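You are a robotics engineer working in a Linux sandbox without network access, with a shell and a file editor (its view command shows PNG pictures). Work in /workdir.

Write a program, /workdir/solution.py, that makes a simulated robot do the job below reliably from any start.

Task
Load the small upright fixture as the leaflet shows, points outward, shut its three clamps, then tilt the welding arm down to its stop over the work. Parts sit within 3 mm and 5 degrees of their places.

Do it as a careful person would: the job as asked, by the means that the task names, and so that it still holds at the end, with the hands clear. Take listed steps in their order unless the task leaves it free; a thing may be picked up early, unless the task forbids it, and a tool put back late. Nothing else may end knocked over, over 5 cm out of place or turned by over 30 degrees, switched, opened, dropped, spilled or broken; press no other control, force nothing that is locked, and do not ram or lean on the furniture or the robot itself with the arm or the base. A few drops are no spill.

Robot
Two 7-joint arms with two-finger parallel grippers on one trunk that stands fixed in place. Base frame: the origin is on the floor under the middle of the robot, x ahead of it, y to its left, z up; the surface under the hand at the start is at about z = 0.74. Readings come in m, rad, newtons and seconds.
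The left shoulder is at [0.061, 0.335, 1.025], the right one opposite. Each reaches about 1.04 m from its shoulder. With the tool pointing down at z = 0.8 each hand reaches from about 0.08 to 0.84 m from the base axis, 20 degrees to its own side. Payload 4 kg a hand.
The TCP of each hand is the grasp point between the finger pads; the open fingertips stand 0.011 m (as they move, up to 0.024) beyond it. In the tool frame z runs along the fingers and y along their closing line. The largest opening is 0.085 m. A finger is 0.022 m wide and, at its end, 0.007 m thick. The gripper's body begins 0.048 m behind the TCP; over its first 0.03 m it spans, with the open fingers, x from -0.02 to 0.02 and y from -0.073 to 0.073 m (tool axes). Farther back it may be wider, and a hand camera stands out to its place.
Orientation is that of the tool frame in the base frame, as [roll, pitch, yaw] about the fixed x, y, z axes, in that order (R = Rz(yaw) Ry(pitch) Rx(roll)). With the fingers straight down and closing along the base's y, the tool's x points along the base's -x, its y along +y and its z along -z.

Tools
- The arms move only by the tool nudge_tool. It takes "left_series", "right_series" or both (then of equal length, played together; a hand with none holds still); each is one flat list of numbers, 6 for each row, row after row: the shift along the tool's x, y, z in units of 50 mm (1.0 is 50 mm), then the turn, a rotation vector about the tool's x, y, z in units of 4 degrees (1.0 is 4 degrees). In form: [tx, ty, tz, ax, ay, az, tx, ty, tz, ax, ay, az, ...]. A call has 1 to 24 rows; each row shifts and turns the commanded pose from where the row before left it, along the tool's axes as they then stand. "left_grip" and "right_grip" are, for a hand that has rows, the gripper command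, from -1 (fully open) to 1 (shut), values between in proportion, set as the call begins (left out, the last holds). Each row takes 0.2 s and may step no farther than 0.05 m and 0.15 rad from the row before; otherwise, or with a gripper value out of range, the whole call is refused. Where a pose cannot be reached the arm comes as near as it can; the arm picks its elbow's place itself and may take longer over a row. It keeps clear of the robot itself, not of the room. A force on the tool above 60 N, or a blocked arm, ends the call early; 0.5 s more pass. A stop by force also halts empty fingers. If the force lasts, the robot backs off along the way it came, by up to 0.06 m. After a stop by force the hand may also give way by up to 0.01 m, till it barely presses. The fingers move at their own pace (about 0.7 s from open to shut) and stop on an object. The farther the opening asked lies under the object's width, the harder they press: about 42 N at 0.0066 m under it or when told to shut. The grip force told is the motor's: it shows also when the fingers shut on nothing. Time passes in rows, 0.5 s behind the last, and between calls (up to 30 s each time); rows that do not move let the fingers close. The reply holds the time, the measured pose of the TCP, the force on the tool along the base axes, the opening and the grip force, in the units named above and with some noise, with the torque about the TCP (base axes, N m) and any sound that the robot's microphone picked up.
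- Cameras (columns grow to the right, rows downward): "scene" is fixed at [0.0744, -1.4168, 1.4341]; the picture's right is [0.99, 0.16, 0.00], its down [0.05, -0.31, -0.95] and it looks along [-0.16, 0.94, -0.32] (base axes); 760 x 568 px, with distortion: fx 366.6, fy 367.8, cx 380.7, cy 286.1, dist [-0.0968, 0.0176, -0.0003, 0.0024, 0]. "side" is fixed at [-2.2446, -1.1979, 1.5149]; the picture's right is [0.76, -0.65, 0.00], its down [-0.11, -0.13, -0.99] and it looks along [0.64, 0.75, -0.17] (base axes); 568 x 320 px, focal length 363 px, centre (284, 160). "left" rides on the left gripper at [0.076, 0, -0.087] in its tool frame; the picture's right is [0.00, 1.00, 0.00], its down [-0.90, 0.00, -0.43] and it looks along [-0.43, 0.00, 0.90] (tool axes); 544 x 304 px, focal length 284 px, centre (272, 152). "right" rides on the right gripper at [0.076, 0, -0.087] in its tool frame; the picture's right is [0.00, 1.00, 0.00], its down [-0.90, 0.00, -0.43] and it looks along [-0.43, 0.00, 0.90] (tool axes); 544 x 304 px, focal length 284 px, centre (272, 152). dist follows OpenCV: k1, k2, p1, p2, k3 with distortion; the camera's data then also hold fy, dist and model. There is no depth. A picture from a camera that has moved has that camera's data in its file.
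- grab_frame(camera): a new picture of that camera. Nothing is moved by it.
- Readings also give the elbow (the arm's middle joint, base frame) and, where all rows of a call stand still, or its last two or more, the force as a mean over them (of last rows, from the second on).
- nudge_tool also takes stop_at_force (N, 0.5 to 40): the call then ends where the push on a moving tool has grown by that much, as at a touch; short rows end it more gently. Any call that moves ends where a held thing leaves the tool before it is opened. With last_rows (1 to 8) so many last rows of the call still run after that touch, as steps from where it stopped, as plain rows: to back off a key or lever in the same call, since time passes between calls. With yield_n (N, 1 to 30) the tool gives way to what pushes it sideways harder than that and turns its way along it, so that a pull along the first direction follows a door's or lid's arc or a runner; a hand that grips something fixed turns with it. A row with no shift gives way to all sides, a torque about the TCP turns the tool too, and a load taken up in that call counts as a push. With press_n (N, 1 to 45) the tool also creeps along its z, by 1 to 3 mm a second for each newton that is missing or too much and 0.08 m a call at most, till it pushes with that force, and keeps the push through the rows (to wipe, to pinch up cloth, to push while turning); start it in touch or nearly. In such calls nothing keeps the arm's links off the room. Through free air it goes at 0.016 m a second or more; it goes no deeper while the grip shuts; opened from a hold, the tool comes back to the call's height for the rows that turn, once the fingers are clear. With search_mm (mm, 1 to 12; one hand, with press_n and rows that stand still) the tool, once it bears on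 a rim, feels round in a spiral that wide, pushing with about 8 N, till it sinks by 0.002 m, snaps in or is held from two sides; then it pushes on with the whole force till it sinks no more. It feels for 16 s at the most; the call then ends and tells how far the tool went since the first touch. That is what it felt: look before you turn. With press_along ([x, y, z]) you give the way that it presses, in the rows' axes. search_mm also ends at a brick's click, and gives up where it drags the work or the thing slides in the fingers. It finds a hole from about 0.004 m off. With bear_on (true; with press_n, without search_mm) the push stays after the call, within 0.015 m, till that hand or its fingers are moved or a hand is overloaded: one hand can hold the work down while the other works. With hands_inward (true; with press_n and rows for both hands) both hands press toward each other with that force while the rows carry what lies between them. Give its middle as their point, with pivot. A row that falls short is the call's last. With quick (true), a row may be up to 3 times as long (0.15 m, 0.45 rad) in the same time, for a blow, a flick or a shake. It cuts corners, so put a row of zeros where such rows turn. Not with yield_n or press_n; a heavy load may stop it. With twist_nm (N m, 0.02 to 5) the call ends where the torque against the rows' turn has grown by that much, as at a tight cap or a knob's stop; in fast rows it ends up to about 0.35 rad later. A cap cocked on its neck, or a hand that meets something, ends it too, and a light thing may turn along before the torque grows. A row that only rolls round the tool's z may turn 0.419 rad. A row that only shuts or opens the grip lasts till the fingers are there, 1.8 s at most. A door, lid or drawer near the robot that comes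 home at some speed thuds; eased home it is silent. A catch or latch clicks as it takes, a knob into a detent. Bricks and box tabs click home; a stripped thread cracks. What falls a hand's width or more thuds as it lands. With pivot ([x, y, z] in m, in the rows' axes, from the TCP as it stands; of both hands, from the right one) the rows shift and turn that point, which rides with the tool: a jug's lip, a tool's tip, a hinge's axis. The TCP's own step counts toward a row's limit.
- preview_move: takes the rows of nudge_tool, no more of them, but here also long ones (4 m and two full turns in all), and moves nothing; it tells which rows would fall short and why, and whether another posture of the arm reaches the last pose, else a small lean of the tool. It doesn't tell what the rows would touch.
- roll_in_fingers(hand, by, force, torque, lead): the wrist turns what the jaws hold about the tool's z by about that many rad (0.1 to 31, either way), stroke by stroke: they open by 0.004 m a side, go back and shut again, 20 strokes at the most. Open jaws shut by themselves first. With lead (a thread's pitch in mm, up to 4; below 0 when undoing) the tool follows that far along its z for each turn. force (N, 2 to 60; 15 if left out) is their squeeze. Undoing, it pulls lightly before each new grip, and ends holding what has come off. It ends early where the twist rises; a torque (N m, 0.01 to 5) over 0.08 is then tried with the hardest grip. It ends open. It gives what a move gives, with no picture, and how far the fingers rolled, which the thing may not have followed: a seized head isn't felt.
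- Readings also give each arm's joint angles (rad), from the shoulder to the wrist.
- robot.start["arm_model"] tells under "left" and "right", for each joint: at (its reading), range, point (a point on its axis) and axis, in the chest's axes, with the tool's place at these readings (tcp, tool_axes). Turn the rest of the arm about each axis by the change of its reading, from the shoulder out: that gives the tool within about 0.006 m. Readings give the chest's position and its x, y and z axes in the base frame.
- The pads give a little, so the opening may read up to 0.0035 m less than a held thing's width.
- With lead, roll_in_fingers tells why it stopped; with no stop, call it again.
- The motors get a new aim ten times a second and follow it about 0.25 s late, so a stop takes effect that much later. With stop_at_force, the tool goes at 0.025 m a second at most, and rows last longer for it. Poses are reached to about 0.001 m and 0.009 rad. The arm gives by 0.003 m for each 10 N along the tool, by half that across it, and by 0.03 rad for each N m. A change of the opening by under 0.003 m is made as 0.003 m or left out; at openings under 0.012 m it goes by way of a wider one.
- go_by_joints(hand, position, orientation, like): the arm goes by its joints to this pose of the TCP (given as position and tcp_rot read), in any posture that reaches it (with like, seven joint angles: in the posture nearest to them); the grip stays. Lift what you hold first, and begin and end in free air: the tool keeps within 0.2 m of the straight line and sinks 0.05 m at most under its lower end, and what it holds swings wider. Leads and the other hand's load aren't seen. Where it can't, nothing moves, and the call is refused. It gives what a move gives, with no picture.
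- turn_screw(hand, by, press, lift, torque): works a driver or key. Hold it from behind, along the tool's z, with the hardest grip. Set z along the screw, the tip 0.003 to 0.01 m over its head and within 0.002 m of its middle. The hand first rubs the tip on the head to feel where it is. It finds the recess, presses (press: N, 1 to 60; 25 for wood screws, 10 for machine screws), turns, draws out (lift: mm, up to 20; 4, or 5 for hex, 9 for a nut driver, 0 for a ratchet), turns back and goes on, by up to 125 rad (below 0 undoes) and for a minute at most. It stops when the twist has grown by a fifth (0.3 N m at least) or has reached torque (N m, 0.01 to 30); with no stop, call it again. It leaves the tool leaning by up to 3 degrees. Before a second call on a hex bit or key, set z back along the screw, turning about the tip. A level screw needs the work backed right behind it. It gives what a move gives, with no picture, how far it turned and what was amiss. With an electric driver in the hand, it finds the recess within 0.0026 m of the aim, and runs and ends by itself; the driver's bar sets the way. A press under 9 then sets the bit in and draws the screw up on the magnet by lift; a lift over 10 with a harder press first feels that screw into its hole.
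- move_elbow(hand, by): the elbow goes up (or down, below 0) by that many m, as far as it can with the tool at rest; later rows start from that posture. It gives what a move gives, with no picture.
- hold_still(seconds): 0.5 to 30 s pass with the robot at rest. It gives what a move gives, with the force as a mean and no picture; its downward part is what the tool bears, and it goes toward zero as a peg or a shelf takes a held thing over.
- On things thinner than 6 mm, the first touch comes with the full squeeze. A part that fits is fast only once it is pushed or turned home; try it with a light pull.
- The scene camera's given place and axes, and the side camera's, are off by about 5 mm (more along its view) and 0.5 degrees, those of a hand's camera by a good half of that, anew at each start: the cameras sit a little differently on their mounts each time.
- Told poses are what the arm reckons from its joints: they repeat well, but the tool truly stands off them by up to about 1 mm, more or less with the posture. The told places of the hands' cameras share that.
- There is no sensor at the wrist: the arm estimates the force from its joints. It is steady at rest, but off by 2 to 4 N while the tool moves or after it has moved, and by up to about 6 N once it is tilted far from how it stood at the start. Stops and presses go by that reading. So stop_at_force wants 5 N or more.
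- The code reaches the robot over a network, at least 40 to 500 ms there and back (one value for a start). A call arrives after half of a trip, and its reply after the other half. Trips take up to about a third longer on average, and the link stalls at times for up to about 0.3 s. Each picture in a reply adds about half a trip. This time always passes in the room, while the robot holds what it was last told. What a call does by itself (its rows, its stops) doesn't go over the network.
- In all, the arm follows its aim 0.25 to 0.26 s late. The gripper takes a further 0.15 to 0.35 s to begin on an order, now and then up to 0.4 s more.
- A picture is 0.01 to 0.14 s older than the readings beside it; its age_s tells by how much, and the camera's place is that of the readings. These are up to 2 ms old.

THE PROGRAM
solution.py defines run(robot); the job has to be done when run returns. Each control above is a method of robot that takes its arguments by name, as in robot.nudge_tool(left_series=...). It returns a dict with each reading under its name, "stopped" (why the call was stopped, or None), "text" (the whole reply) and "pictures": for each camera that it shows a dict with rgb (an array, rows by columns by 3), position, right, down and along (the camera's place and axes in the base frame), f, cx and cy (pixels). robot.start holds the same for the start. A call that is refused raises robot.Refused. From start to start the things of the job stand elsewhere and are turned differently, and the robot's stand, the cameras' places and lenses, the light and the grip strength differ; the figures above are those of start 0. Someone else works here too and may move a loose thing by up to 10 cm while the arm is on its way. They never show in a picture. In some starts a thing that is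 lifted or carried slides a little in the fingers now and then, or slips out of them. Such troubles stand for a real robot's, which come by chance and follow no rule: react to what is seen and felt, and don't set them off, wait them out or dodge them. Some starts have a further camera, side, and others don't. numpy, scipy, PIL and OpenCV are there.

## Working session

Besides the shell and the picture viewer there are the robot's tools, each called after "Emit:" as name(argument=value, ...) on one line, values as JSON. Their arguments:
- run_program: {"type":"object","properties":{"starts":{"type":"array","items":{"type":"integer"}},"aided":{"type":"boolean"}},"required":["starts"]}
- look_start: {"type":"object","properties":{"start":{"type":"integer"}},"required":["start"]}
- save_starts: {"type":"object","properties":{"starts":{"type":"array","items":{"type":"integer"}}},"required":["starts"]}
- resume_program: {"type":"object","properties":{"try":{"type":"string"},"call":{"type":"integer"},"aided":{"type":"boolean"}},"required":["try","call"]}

Start 0 reads:
time: 0.0
left_position: [0.447, 0.1069, 1.1338]
left_tcp_rot: [3.14, 0.0, 3.138]
left_wrist_force: [0.0, 0.0, 0.0]
left_torque: [0.0, 0.0, 0.0]
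left_opening: 0.0851
left_grasp_force: 0.1
left_joint angles: [0.267, 0.351, -0.403, 1.176, 0.136, 1.641, 2.506]
left_elbow: [0.199, 0.2981, 1.421]
right_position: [0.3819, -0.2569, 1.1511]
right_tcp_rot: [3.141, 0.002, -3.141]
right_wrist_force: [0.0, 0.0, 0.0]
right_torque: [0.0, 0.0, 0.0]
right_opening: 0.0851
right_grasp_force: 0.0
right_joint angles: [2.189, -0.538, 1.239, 1.511, 0.52, 1.789, 2.267]
right_elbow: [0.19, -0.496, 1.3892]
chest position: [-0.0002, 0.0, 1.0247]
chest axes: [[1.0, 0.0004, 0.0], [-0.0004, 1.0, 0.0], [0.0, 0.0, 1.0]]
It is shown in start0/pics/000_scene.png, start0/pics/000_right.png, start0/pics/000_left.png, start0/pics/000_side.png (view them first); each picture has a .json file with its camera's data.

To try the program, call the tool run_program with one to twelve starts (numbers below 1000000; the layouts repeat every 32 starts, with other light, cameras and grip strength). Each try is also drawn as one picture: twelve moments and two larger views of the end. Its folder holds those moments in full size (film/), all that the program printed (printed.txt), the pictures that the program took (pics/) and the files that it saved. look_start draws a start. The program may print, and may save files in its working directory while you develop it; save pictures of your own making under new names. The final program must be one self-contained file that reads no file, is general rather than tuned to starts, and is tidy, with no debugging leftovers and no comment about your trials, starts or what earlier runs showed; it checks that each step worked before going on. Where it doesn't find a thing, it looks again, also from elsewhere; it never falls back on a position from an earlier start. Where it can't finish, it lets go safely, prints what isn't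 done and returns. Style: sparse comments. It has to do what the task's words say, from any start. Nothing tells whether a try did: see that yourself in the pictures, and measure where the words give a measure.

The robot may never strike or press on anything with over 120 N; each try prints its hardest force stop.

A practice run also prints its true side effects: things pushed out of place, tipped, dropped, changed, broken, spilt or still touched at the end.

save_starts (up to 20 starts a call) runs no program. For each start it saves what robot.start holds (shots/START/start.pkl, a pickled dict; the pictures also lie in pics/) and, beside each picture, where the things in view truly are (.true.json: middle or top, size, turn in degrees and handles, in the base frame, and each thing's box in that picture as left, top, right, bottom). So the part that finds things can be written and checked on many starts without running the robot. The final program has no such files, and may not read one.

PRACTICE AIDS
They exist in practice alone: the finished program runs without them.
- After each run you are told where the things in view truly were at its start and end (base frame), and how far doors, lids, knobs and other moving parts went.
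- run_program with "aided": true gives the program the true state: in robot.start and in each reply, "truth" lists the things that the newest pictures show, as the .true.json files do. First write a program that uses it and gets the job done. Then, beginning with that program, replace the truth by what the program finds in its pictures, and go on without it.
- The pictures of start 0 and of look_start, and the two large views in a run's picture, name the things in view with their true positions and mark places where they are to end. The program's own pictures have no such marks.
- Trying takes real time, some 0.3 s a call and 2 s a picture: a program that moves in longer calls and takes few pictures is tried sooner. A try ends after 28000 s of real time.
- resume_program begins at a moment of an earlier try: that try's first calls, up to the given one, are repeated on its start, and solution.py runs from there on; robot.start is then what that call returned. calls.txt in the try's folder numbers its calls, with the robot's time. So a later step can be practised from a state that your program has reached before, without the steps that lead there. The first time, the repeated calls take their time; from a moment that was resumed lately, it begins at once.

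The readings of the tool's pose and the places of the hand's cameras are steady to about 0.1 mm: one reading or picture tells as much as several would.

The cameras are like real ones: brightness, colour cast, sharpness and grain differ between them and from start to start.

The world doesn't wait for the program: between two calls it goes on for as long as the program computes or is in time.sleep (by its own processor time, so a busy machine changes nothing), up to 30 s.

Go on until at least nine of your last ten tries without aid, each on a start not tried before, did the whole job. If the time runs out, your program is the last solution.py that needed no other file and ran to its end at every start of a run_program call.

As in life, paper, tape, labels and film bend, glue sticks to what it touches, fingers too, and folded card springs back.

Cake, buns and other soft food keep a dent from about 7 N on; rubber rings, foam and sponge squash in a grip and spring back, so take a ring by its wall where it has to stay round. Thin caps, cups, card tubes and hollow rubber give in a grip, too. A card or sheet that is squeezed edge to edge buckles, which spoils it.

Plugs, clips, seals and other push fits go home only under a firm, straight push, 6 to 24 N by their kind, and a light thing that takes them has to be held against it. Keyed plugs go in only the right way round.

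```bash
cd /workdir; ls -laR . | head -60; for f in start0/pics/*.json; do echo $f; cat $f; echo; done; nproc; free -g; python3 -c "import cv2, scipy, numpy, sys; print(cv2.__version__, scipy.__version__, numpy.__version__, sys.version)"
```

```text
.:
total 16
drwxr-xr-x  4 agent agent 4096 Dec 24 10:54 .
drwxr-xr-x 22 root  root  4096 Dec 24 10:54 ..
drwxr-xr-x  2 agent agent 4096 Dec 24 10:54 pics
drwxr-xr-x  3 agent agent 4096 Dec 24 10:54 start0

./pics:
total 8
drwxr-xr-x 2 agent agent 4096 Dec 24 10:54 .
drwxr-xr-x 4 agent agent 4096 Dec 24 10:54 ..

./start0:
total 12
drwxr-xr-x 3 agent agent 4096 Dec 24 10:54 .
drwxr-xr-x 4 agent agent 4096 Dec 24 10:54 ..
drwxr-xr-x 2 agent agent 4096 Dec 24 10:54 pics

./start0/pics:
total 1492
drwxr-xr-x 2 agent agent   4096 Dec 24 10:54 .
drwxr-xr-x 3 agent agent   4096 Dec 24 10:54 ..
-rw-r--r-- 1 agent agent    193 Jan  1  1970 000_left.json
-rw-r--r-- 1 agent agent 242882 Jan  1  1970 000_left.png
-rw-r--r-- 1 agent agent    196 Jan  1  1970 000_right.json
-rw-r--r-- 1 agent agent 255949 Jan  1  1970 000_right.png
-rw-r--r-- 1 agent agent    275 Jan  1  1970 000_scene.json
-rw-r--r-- 1 agent agent 688824 Jan  1  1970 000_scene.png
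-rw-r--r-- 1 agent agent    199 Jan  1  1970 000_side.json
-rw-r--r-- 1 agent agent 303904 Jan  1  1970 000_side.png
start0/pics/000_left.json
{"position": [0.3708, 0.1073, 1.22], "right": [0.0027, 1.0, 0.0002], "down": [0.9036, -0.0025, 0.4284], "along": [0.4284, -0.001, -0.9036], "f": 283.5, "cx": 272.0, "cy": 152.0, "age_s": 0.016}
start0/pics/000_right.json
{"position": [0.3047, -0.2572, 1.2378], "right": [-0.0004, 1.0, -0.0009], "down": [0.903, 0.0008, 0.4296], "along": [0.4296, -0.0006, -0.903], "f": 283.5, "cx": 272.0, "cy": 152.0, "age_s": 0.029}
start0/pics/000_scene.json
{"position": [0.0744, -1.4168, 1.4341], "right": [0.9864, 0.1645, 0.0], "down": [0.0519, -0.311, -0.949], "along": [-0.1561, 0.9361, -0.3153], "f": 366.6, "cx": 380.7, "cy": 286.1, "fy": 367.8, "dist": [-0.0968, 0.0176, -0.0003, 0.0024, 0], "model": "radial", "age_s": 0.098}
start0/pics/000_side.json
{"position": [-2.2446, -1.1979, 1.5149], "right": [0.7634, -0.6459, 0.0], "down": [-0.111, -0.1313, -0.9851], "along": [0.6363, 0.7521, -0.1719], "f": 362.9, "cx": 284.0, "cy": 160.0, "age_s": 0.062}
2
               total        used        free      shared  buff/cache   available
Mem:               3           0           3           0           0           3
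Swap:              0           0           0
4.12.0 1.16.1 2.3.5 3.13.15 (main, Aug  5 2026, 12:25:43) [GCC 15.3.0]
```

View /workdir/start0/pics/000_scene.png

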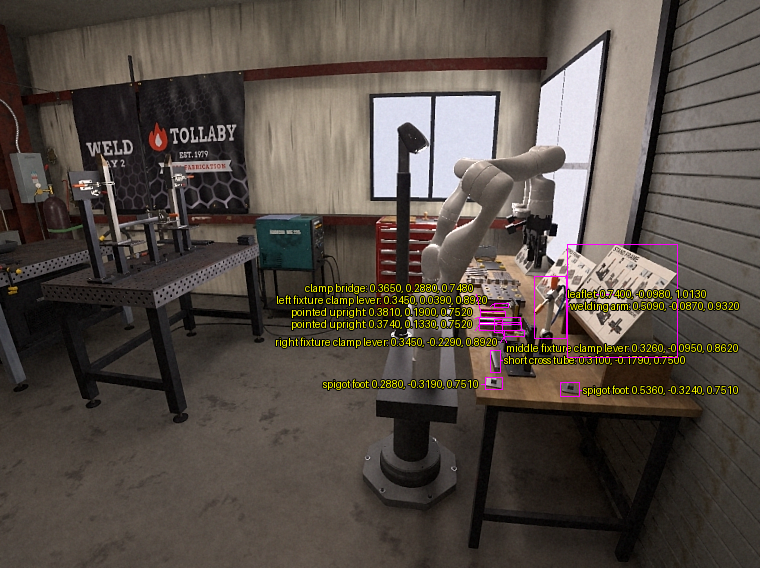

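View /workdir/start0/pics/000_right.png

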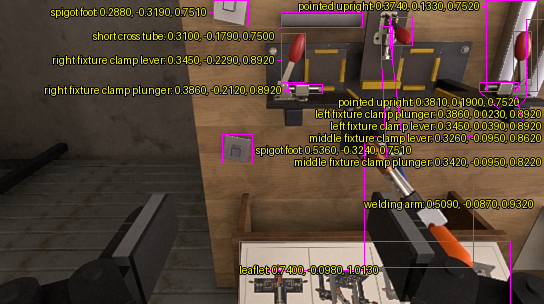

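View /workdir/start0/pics/000_left.png

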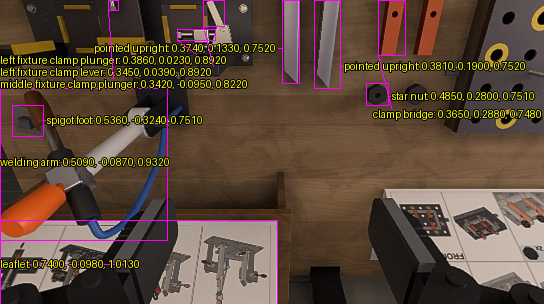

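View /workdir/start0/pics/000_side.png

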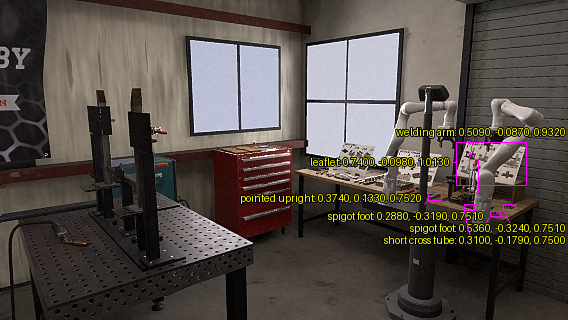

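Emit:
save_starts(starts=[0,1,2,3,4,5,6,7,8,9,10,11,12,13,14,15])

```text
shots/0: start.pkl, pics/000_scene.true.json, pics/000_right.true.json, pics/000_left.true.json, pics/000_side.true.json
shots/1: start.pkl, pics/000_scene.true.json, pics/000_right.true.json, pics/000_left.true.json, pics/000_side.true.json
shots/2: start.pkl, pics/000_scene.true.json, pics/000_right.true.json, pics/000_left.true.json, pics/000_side.true.json
shots/3: start.pkl, pics/000_scene.true.json, pics/000_right.true.json, pics/000_left.true.json, pics/000_side.true.json
shots/4: start.pkl, pics/000_scene.true.json, pics/000_right.true.json, pics/000_left.true.json, pics/000_side.true.json
shots/5: start.pkl, pics/000_scene.true.json, pics/000_right.true.json, pics/000_left.true.json, pics/000_side.true.json
shots/6: start.pkl, pics/000_scene.true.json, pics/000_right.true.json, pics/000_left.true.json, pics/000_side.true.json
shots/7: start.pkl, pics/000_scene.true.json, pics/000_right.true.json, pics/000_left.true.json, pics/000_side.true.json
shots/8: start.pkl, pics/000_scene.true.json, pics/000_right.true.json, pics/000_left.true.json, pics/000_side.true.json
shots/9: start.pkl, pics/000_scene.true.json, pics/000_right.true.json, pics/000_left.true.json, pics/000_side.true.json
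shots/10: start.pkl, pics/000_scene.true.json, pics/000_right.true.json, pics/000_left.true.json, pics/000_side.true.json
shots/11: start.pkl, pics/000_scene.true.json, pics/000_right.true.json, pics/000_left.true.json, pics/000_side.true.json
shots/12: start.pkl, pics/000_scene.true.json, pics/000_right.true.json, pics/000_left.true.json, pics/000_side.true.json
shots/13: start.pkl, pics/000_scene.true.json, pics/000_right.true.json, pics/000_left.true.json, pics/000_side.true.json
shots/14: start.pkl, pics/000_scene.true.json, pics/000_right.true.json, pics/000_left.true.json, pics/000_side.true.json
shots/15: start.pkl, pics/000_scene.true.json, pics/000_right.true.json, pics/000_left.true.json, pics/000_side.true.json
```

```bash
cd /workdir; ls shots/0 shots/0/pics; for c in scene right left side; do cat shots/0/pics/000_$c.true.json; echo; echo; done; python3 -c "
import pickle
s=pickle.load(open('shots/0/start.pkl','rb'))
for k,v in s.items():
    if k=='pictures':
        for c,p in v.items(): print(c,{a:(b.shape if hasattr(b,'shape') and a=='rgb' else b) for a,b in p.items()})
    else: print(k,repr(v))
"
```

```text
shots/0:
pics
start.pkl

shots/0/pics:
000_left.json
000_left.png
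000_left.true.json
000_right.json
000_right.png
000_right.true.json
000_scene.json
000_scene.png
000_scene.true.json
000_side.json
000_side.png
000_side.true.json
{"time_s": 0.0, "things": [{"name": "spigot foot", "centre": [0.288, -0.319, 0.751], "size": [0.05, 0.05, 0.022], "yaw": -101.0, "tilt": 0, "foot_top_z": [0.74, 0.762], "box": [485, 377, 502, 389]}, {"name": "pointed upright", "centre": [0.374, 0.133, 0.752], "size": [0.025, 0.025, 0.185], "yaw": -88.0, "tilt": 90, "foot_top_z": [0.74, 0.765], "box": [479, 322, 521, 330]}, {"name": "spigot foot", "centre": [0.536, -0.324, 0.751], "size": [0.05, 0.05, 0.022], "yaw": 168.0, "tilt": 0, "foot_top_z": [0.74, 0.762], "box": [560, 382, 579, 396]}, {"name": "pointed upright", "centre": [0.381, 0.19, 0.752], "size": [0.025, 0.025, 0.185], "yaw": -92.0, "tilt": 90, "foot_top_z": [0.74, 0.765], "box": [479, 317, 520, 324]}, {"name": "short cross tube", "centre": [0.31, -0.179, 0.75], "size": [0.124, 0.02, 0.02], "yaw": -90.0, "tilt": 0, "foot_top_z": [0.74, 0.76], "box": [490, 350, 500, 372]}, {"name": "right fixture clamp plunger", "centre": [0.386, -0.212, 0.892], "moves": "slides", "axis": [0.0, -1.0, 0.0], "now": 0.0121, "shut_open": [-0.001, 0.014]}, {"name": "left fixture clamp plunger", "centre": [0.386, 0.023, 0.892], "moves": "slides", "axis": [0.0, 1.0, 0.0], "now": 0.0121, "shut_open": [-0.001, 0.014]}, {"name": "right fixture clamp lever", "centre": [0.345, -0.229, 0.892], "handles": [[0.338, -0.226, 0.892]], "moves": "turns", "axis": [0.0, 0.0, -1.0], "pivot": [0.381, -0.243, 0.892], "now": 98.0, "shut_open": [0.0, 98.0], "box": [504, 330, 524, 336]}, {"name": "left fixture clamp lever", "centre": [0.345, 0.039, 0.892], "handles": [[0.338, 0.037, 0.892]], "moves": "turns", "axis": [0.0, 0.0, 1.0], "pivot": [0.381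, 0.054, 0.892], "now": 98.0, "shut_open": [0.0, 98.0], "box": [494, 303, 508, 307]}, {"name": "welding arm", "centre": [0.509, -0.087, 0.932], "handles": [[0.51, -0.087, 1.033]], "moves": "turns", "axis": [0.0, -1.0, 0.0], "pivot": [0.51, -0.087, 0.825], "now": 0.0, "shut_open": [0.0, 50.0], "box": [534, 276, 566, 338]}, {"name": "middle fixture clamp lever", "centre": [0.326, -0.095, 0.862], "handles": [[0.329, -0.095, 0.87]], "moves": "turns", "axis": [0.0, 1.0, 0.0], "pivot": [0.311, -0.095, 0.827], "now": 98.0, "shut_open": [0.0, 98.0], "box": [494, 319, 502, 332]}, {"name": "middle fixture clamp plunger", "centre": [0.342, -0.095, 0.822], "moves": "slides", "axis": [-1.0, 0.0, 0.0], "now": 0.0121, "shut_open": [-0.001, 0.014]}, {"name": "leaflet", "centre": [0.74, -0.098, 1.013], "size": [0.42, 0.193, 0.265], "yaw": -90.0, "tilt": 0, "foot_top_z": [0.88, 1.145], "box": [567, 244, 677, 357]}, {"name": "star nut", "centre": [0.485, 0.28, 0.751], "size": [0.034, 0.034, 0.022], "yaw": -90.0, "tilt": 0, "foot_top_z": [0.74, 0.762]}, {"name": "clamp bridge", "centre": [0.365, 0.288, 0.748], "size": [0.022, 0.116, 0.016], "yaw": -90.0, "tilt": 0, "foot_top_z": [0.74, 0.756], "box": [480, 311, 505, 317]}]}

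{"time_s": 0.0, "things": [{"name": "spigot foot", "centre": [0.288, -0.319, 0.751], "size": [0.05, 0.05, 0.022], "yaw": -101.0, "tilt": 0, "foot_top_z": [0.74, 0.762], "box": [213, 0, 248, 25]}, {"name": "pointed upright", "centre": [0.374, 0.133, 0.752], "size": [0.025, 0.025, 0.185], "yaw": -88.0, "tilt": 90, "foot_top_z": [0.74, 0.765], "box": [486, 0, 537, 91]}, {"name": "spigot foot", "centre": [0.536, -0.324, 0.751], "size": [0.05, 0.05, 0.022], "yaw": 168.0, "tilt": 0, "foot_top_z": [0.74, 0.762], "box": [222, 134, 252, 163]}, {"name": "pointed upright", "centre": [0.381, 0.19, 0.752], "size": [0.025, 0.025, 0.185], "yaw": -92.0, "tilt": 90, "foot_top_z": [0.74, 0.765], "box": [526, 19, 544, 97]}, {"name": "short cross tube", "centre": [0.31, -0.179, 0.75], "size": [0.124, 0.02, 0.02], "yaw": -90.0, "tilt": 0, "foot_top_z": [0.74, 0.76], "box": [281, 12, 362, 27]}, {"name": "right fixture clamp plunger", "centre": [0.386, -0.212, 0.892], "moves": "slides", "axis": [0.0, -1.0, 0.0], "now": 0.0121, "shut_open": [-0.001, 0.014], "box": [288, 84, 322, 93]}, {"name": "left fixture clamp plunger", "centre": [0.386, 0.023, 0.892], "moves": "slides", "axis": [0.0, 1.0, 0.0], "now": 0.0121, "shut_open": [-0.001, 0.014], "box": [479, 82, 518, 91]}, {"name": "right fixture clamp lever", "centre": [0.345, -0.229, 0.892], "handles": [[0.338, -0.226, 0.892]], "moves": "turns", "axis": [0.0, 0.0, -1.0], "pivot": [0.381, -0.243, 0.892], "now": 98.0, "shut_open": [0.0, 98.0], "box": [281, 33, 305, 82]}, {"name": "left fixture clamp lever", "centre": [0.345, 0.039, 0.892], "handles": [[0.338, 0.037, 0.892]], "moves": "turns", "axis": [0.0, 0.0, 1.0], "pivot": [0.381, 0.054, 0.892], "now": 98.0, "shut_open": [0.0, 98.0], "box": [513, 31, 531, 85]}, {"name": "welding arm", "centre":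 [0.509, -0.087, 0.932], "handles": [[0.51, -0.087, 1.033]], "moves": "turns", "axis": [0.0, -1.0, 0.0], "pivot": [0.51, -0.087, 0.825], "now": 0.0, "shut_open": [0.0, 50.0], "box": [364, 136, 473, 267]}, {"name": "middle fixture clamp lever", "centre": [0.326, -0.095, 0.862], "handles": [[0.329, -0.095, 0.87]], "moves": "turns", "axis": [0.0, 1.0, 0.0], "pivot": [0.311, -0.095, 0.827], "now": 98.0, "shut_open": [0.0, 98.0], "box": [390, 17, 412, 45]}, {"name": "middle fixture clamp plunger", "centre": [0.342, -0.095, 0.822], "moves": "slides", "axis": [-1.0, 0.0, 0.0], "now": 0.0121, "shut_open": [-0.001, 0.014], "box": [381, 26, 392, 59]}, {"name": "leaflet", "centre": [0.74, -0.098, 1.013], "size": [0.42, 0.193, 0.265], "yaw": -90.0, "tilt": 0, "foot_top_z": [0.88, 1.145], "box": [239, 241, 510, 304]}, {"name": "star nut", "centre": [0.485, 0.28, 0.751], "size": [0.034, 0.034, 0.022], "yaw": -90.0, "tilt": 0, "foot_top_z": [0.74, 0.762]}, {"name": "clamp bridge", "centre": [0.365, 0.288, 0.748], "size": [0.022, 0.116, 0.016], "yaw": -90.0, "tilt": 0, "foot_top_z": [0.74, 0.756]}]}

{"time_s": 0.0, "things": [{"name": "spigot foot", "centre": [0.288, -0.319, 0.751], "size": [0.05, 0.05, 0.022], "yaw": -101.0, "tilt": 0, "foot_top_z": [0.74, 0.762]}, {"name": "pointed upright", "centre": [0.374, 0.133, 0.752], "size": [0.025, 0.025, 0.185], "yaw": -88.0, "tilt": 90, "foot_top_z": [0.74, 0.765], "box": [282, 0, 299, 83]}, {"name": "spigot foot", "centre": [0.536, -0.324, 0.751], "size": [0.05, 0.05, 0.022], "yaw": 168.0, "tilt": 0, "foot_top_z": [0.74, 0.762], "box": [12, 105, 43, 136]}, {"name": "pointed upright", "centre": [0.381, 0.19, 0.752], "size": [0.025, 0.025, 0.185], "yaw": -92.0, "tilt": 90, "foot_top_z": [0.74, 0.765], "box": [314, 0, 340, 88]}, {"name": "short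 cross tube", "centre": [0.31, -0.179, 0.75], "size": [0.124, 0.02, 0.02], "yaw": -90.0, "tilt": 0, "foot_top_z": [0.74, 0.76]}, {"name": "right fixture clamp plunger", "centre": [0.386, -0.212, 0.892], "moves": "slides", "axis": [0.0, -1.0, 0.0], "now": 0.0121, "shut_open": [-0.001, 0.014]}, {"name": "left fixture clamp plunger", "centre": [0.386, 0.023, 0.892], "moves": "slides", "axis": [0.0, 1.0, 0.0], "now": 0.0121, "shut_open": [-0.001, 0.014], "box": [177, 29, 215, 40]}, {"name": "right fixture clamp lever", "centre": [0.345, -0.229, 0.892], "handles": [[0.338, -0.226, 0.892]], "moves": "turns", "axis": [0.0, 0.0, -1.0], "pivot": [0.381, -0.243, 0.892], "now": 98.0, "shut_open": [0.0, 98.0]}, {"name": "left fixture clamp lever", "centre": [0.345, 0.039, 0.892], "handles": [[0.338, 0.037, 0.892]], "moves": "turns", "axis": [0.0, 0.0, 1.0], "pivot": [0.381, 0.054, 0.892], "now": 98.0, "shut_open": [0.0, 98.0], "box": [203, 0, 224, 26]}, {"name": "welding arm", "centre": [0.509, -0.087, 0.932], "handles": [[0.51, -0.087, 1.033]], "moves": "turns", "axis": [0.0, -1.0, 0.0], "pivot": [0.51, -0.087, 0.825], "now": 0.0, "shut_open": [0.0, 50.0], "box": [0, 88, 167, 240]}, {"name": "middle fixture clamp lever", "centre": [0.326, -0.095, 0.862], "handles": [[0.329, -0.095, 0.87]], "moves": "turns", "axis": [0.0, 1.0, 0.0], "pivot": [0.311, -0.095, 0.827], "now": 98.0, "shut_open": [0.0, 98.0]}, {"name": "middle fixture clamp plunger", "centre": [0.342, -0.095, 0.822], "moves": "slides", "axis": [-1.0, 0.0, 0.0], "now": 0.0121, "shut_open": [-0.001, 0.014], "box": [108, 0, 118, 10]}, {"name": "leaflet", "centre": [0.74, -0.098, 1.013], "size": [0.42, 0.193, 0.265], "yaw": -90.0, "tilt": 0, "foot_top_z": [0.88, 1.145], "box": [0, 220, 277, 304]}, {"name": "star nut", "centre":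 [0.485, 0.28, 0.751], "size": [0.034, 0.034, 0.022], "yaw": -90.0, "tilt": 0, "foot_top_z": [0.74, 0.762], "box": [366, 83, 388, 105]}, {"name": "clamp bridge", "centre": [0.365, 0.288, 0.748], "size": [0.022, 0.116, 0.016], "yaw": -90.0, "tilt": 0, "foot_top_z": [0.74, 0.756], "box": [378, 0, 405, 55]}]}

{"time_s": 0.0, "things": [{"name": "spigot foot", "centre": [0.288, -0.319, 0.751], "size": [0.05, 0.05, 0.022], "yaw": -101.0, "tilt": 0, "foot_top_z": [0.74, 0.762], "box": [490, 211, 500, 216]}, {"name": "pointed upright", "centre": [0.374, 0.133, 0.752], "size": [0.025, 0.025, 0.185], "yaw": -88.0, "tilt": 90, "foot_top_z": [0.74, 0.765], "box": [428, 193, 441, 200]}, {"name": "spigot foot", "centre": [0.536, -0.324, 0.751], "size": [0.05, 0.05, 0.022], "yaw": 168.0, "tilt": 0, "foot_top_z": [0.74, 0.762], "box": [503, 204, 515, 209]}, {"name": "pointed upright", "centre": [0.381, 0.19, 0.752], "size": [0.025, 0.025, 0.185], "yaw": -92.0, "tilt": 90, "foot_top_z": [0.74, 0.765]}, {"name": "short cross tube", "centre": [0.31, -0.179, 0.75], "size": [0.124, 0.02, 0.02], "yaw": -90.0, "tilt": 0, "foot_top_z": [0.74, 0.76], "box": [464, 204, 474, 210]}, {"name": "right fixture clamp plunger", "centre": [0.386, -0.212, 0.892], "moves": "slides", "axis": [0.0, -1.0, 0.0], "now": 0.0121, "shut_open": [-0.001, 0.014]}, {"name": "left fixture clamp plunger", "centre": [0.386, 0.023, 0.892], "moves": "slides", "axis": [0.0, 1.0, 0.0], "now": 0.0121, "shut_open": [-0.001, 0.014]}, {"name": "right fixture clamp lever", "centre": [0.345, -0.229, 0.892], "handles": [[0.338, -0.226, 0.892]], "moves": "turns", "axis": [0.0, 0.0, -1.0], "pivot": [0.381, -0.243, 0.892], "now": 98.0, "shut_open": [0.0, 98.0]}, {"name": "left fixture clamp lever", "centre": [0.345, 0.039, 0.892], "handles":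 [[0.338, 0.037, 0.892]], "moves": "turns", "axis": [0.0, 0.0, 1.0], "pivot": [0.381, 0.054, 0.892], "now": 98.0, "shut_open": [0.0, 98.0]}, {"name": "welding arm", "centre": [0.509, -0.087, 0.932], "handles": [[0.51, -0.087, 1.033]], "moves": "turns", "axis": [0.0, -1.0, 0.0], "pivot": [0.51, -0.087, 0.825], "now": 0.0, "shut_open": [0.0, 50.0], "box": [469, 159, 478, 193]}, {"name": "middle fixture clamp lever", "centre": [0.326, -0.095, 0.862], "handles": [[0.329, -0.095, 0.87]], "moves": "turns", "axis": [0.0, 1.0, 0.0], "pivot": [0.311, -0.095, 0.827], "now": 98.0, "shut_open": [0.0, 98.0]}, {"name": "middle fixture clamp plunger", "centre": [0.342, -0.095, 0.822], "moves": "slides", "axis": [-1.0, 0.0, 0.0], "now": 0.0121, "shut_open": [-0.001, 0.014]}, {"name": "leaflet", "centre": [0.74, -0.098, 1.013], "size": [0.42, 0.193, 0.265], "yaw": -90.0, "tilt": 0, "foot_top_z": [0.88, 1.145], "box": [456, 142, 526, 185]}, {"name": "star nut", "centre": [0.485, 0.28, 0.751], "size": [0.034, 0.034, 0.022], "yaw": -90.0, "tilt": 0, "foot_top_z": [0.74, 0.762]}, {"name": "clamp bridge", "centre": [0.365, 0.288, 0.748], "size": [0.022, 0.116, 0.016], "yaw": -90.0, "tilt": 0, "foot_top_z": [0.74, 0.756]}]}

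stopped None
text 'time: 0.0\nleft_position: [0.447, 0.1069, 1.1338]\nleft_tcp_rot: [3.14, 0.0, 3.138]\nleft_wrist_force: [0.0, 0.0, 0.0]\nleft_torque: [0.0, 0.0, 0.0]\nleft_opening: 0.0851\nleft_grasp_force: 0.1\nleft_joint angles: [0.267, 0.351, -0.403, 1.176, 0.136, 1.641, 2.506]\nleft_elbow: [0.199, 0.2981, 1.421]\nright_position: [0.3819, -0.2569, 1.1511]\nright_tcp_rot: [3.141, 0.002, -3.141]\nright_wrist_force: [0.0, 0.0, 0.0]\nright_torque: [0.0, 0.0, 0.0]\nright_opening: 0.0851\nright_grasp_force: 0.0\nright_joint angles: [2.189, -0.538, 1.239, 1.511, 0.52, 1.789, 2.267]\nright_elbow: [0.19, -0.496, 1.3892]\nchest position: [-0.0002, 0.0, 1.0247]\nchest axes: [[1.0, 0.0004, 0.0], [-0.0004, 1.0, 0.0], [0.0, 0.0, 1.0]]'
time 0.0
left_position [0.447, 0.1069, 1.1338]
left_tcp_rot [3.14, 0.0, 3.138]
left_wrist_force [0.0, 0.0, 0.0]
left_torque [0.0, 0.0, 0.0]
left_opening 0.0851
left_grasp_force 0.1
left_joint angles [0.267, 0.351, -0.403, 1.176, 0.136, 1.641, 2.506]
left_elbow [0.199, 0.2981, 1.421]
right_position [0.3819, -0.2569, 1.1511]
right_tcp_rot [3.141, 0.002, -3.141]
right_wrist_force [0.0, 0.0, 0.0]
right_torque [0.0, 0.0, 0.0]
right_opening 0.0851
right_grasp_force 0.0
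right_joint angles [2.189, -0.538, 1.239, 1.511, 0.52, 1.789, 2.267]
right_elbow [0.19, -0.496, 1.3892]
chest position [-0.0002, 0.0, 1.0247]
chest axes [[1.0, 0.0004, 0.0], [-0.0004, 1.0, 0.0], [0.0, 0.0, 1.0]]
scene {'position': array([ 0.0744, -1.4168,  1.4341]), 'right': array([0.9864, 0.1645, 0.    ]), 'down': array([ 0.0519, -0.311 , -0.949 ]), 'along': array([-0.1561,  0.9361, -0.3153]), 'f': 366.6, 'cx': 380.7, 'cy': 286.1, 'fy': 367.8, 'dist': array([-0.0968,  0.0176, -0.0003,  0.0024,  0.    ]), 'model': 'radial', 'age_s': 0.098, 'rgb': (568, 760, 3)}
right {'position': array([ 0.3047, -0.2572,  1.2378]), 'right': array([-4.e-04,  1.e+00, -9.e-04]), 'down': array([9.030e-01, 8.000e-04, 4.296e-01]), 'along': array([ 4.296e-01, -6.000e-04, -9.030e-01]), 'f': 283.5, 'cx': 272.0, 'cy': 152.0, 'age_s': 0.029, 'rgb': (304, 544, 3)}
left {'position': array([0.3708, 0.1073, 1.22  ]), 'right': array([2.7e-03, 1.0e+00, 2.0e-04]), 'down': array([ 0.9036, -0.0025,  0.4284]), 'along': array([ 0.4284, -0.001 , -0.9036]), 'f': 283.5, 'cx': 272.0, 'cy': 152.0, 'age_s': 0.016, 'rgb': (304, 544, 3)}
side {'position': array([-2.2446, -1.1979,  1.5149]), 'right': array([ 0.7634, -0.6459,  0.    ]), 'down': array([-0.111 , -0.1313, -0.9851]), 'along': array([ 0.6363,  0.7521, -0.1719]), 'f': 362.9, 'cx': 284.0, 'cy': 160.0, 'age_s': 0.062, 'rgb': (320, 568, 3)}
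arm_model {'left': {'at': [0.26651, 0.35116, -0.40265, 1.17635, 0.13648, 1.64009, 2.50717], 'range': [[-3.05433, 3.05433], [-2.19911, 2.19911], [-3.05433, 3.05433], [0.03491, 2.53073], [-3.05433, 3.05433], [-2.04204, 2.04204], [-3.05433, 3.05433]], 'point': [[0.06, 0.33, -0.1284], [0.0614, 0.3352, 0.0], [0.1329, 0.3223, 0.1975], [0.1989, 0.2982, 0.3959], [0.3622, 0.1693, 0.4111], [0.447, 0.1063, 0.4184], [0.4469, 0.1063, 0.2509]], 'axis': [[0.0, 0.0, -1.0], [0.2634, 0.9647, 0.0], [0.3318, -0.0906, 0.939], [0.5973, 0.7906, -0.1348], [0.8016, -0.5939, 0.0687], [0.5952, 0.8036, 0.001], [0.0002, 0.0011, -1.0]], 'slides': [False, False, False, False, False, False, False], 'tcp': [0.447, 0.1065, 0.1089], 'tool_axes': [[-1.0, 0.0031, -0.0002], [0.0031, 1.0, 0.0011], [0.0002, 0.0011, -1.0]]}, 'right': {'at': [2.18847, -0.53774, 1.23953, 1.51093, 0.52011, 1.78949, 2.26718], 'range': [[-3.05433, 3.05433], [-2.19911, 2.19911], [-3.05433, 3.05433], [0.03491, 2.53073], [-3.05433, 3.05433], [-2.04204, 2.04204], [-3.05433, 3.05433]], 'point': [[0.06, -0.33, -0.1284], [0.0644, -0.3269, 0.0], [0.132, -0.411, 0.1807], [0.1897, -0.4958, 0.3645], [0.3154, -0.3367, 0.4129], [0.3816, -0.2573, 0.436], [0.3816, -0.2571, 0.2685]], 'axis': [[0.0, 0.0, 1.0], [-0.8152, -0.5791, 0.0], [-0.2966, 0.4175, -0.8589], [-0.7356, 0.4737, 0.4843], [-0.6257, -0.749, -0.2177], [-0.7673, 0.6413, -0.0009], [-0.0012, 0.0, 1.0]], 'slides': [False, False, False, False, False, False, False], 'tcp': [0.3818, -0.2571, 0.1265], 'tool_axes': [[-1.0, -0.0003, -0.0012], [-0.0003, 1.0, 0.0], [0.0012, 0.0, -1.0]]}}
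```

Emit:
save_starts(starts=[16,17,18,19,20,21])

```text
shots/16: start.pkl, pics/000_scene.true.json, pics/000_right.true.json, pics/000_left.true.json, pics/000_side.true.json
shots/17: start.pkl, pics/000_scene.true.json, pics/000_right.true.json, pics/000_left.true.json, pics/000_side.true.json
shots/18: start.pkl, pics/000_scene.true.json, pics/000_right.true.json, pics/000_left.true.json, pics/000_side.true.json
shots/19: start.pkl, pics/000_scene.true.json, pics/000_right.true.json, pics/000_left.true.json, pics/000_side.true.json
shots/20: start.pkl, pics/000_scene.true.json, pics/000_right.true.json, pics/000_left.true.json, pics/000_side.true.json
shots/21: start.pkl, pics/000_scene.true.json, pics/000_right.true.json, pics/000_left.true.json, pics/000_side.true.json
```

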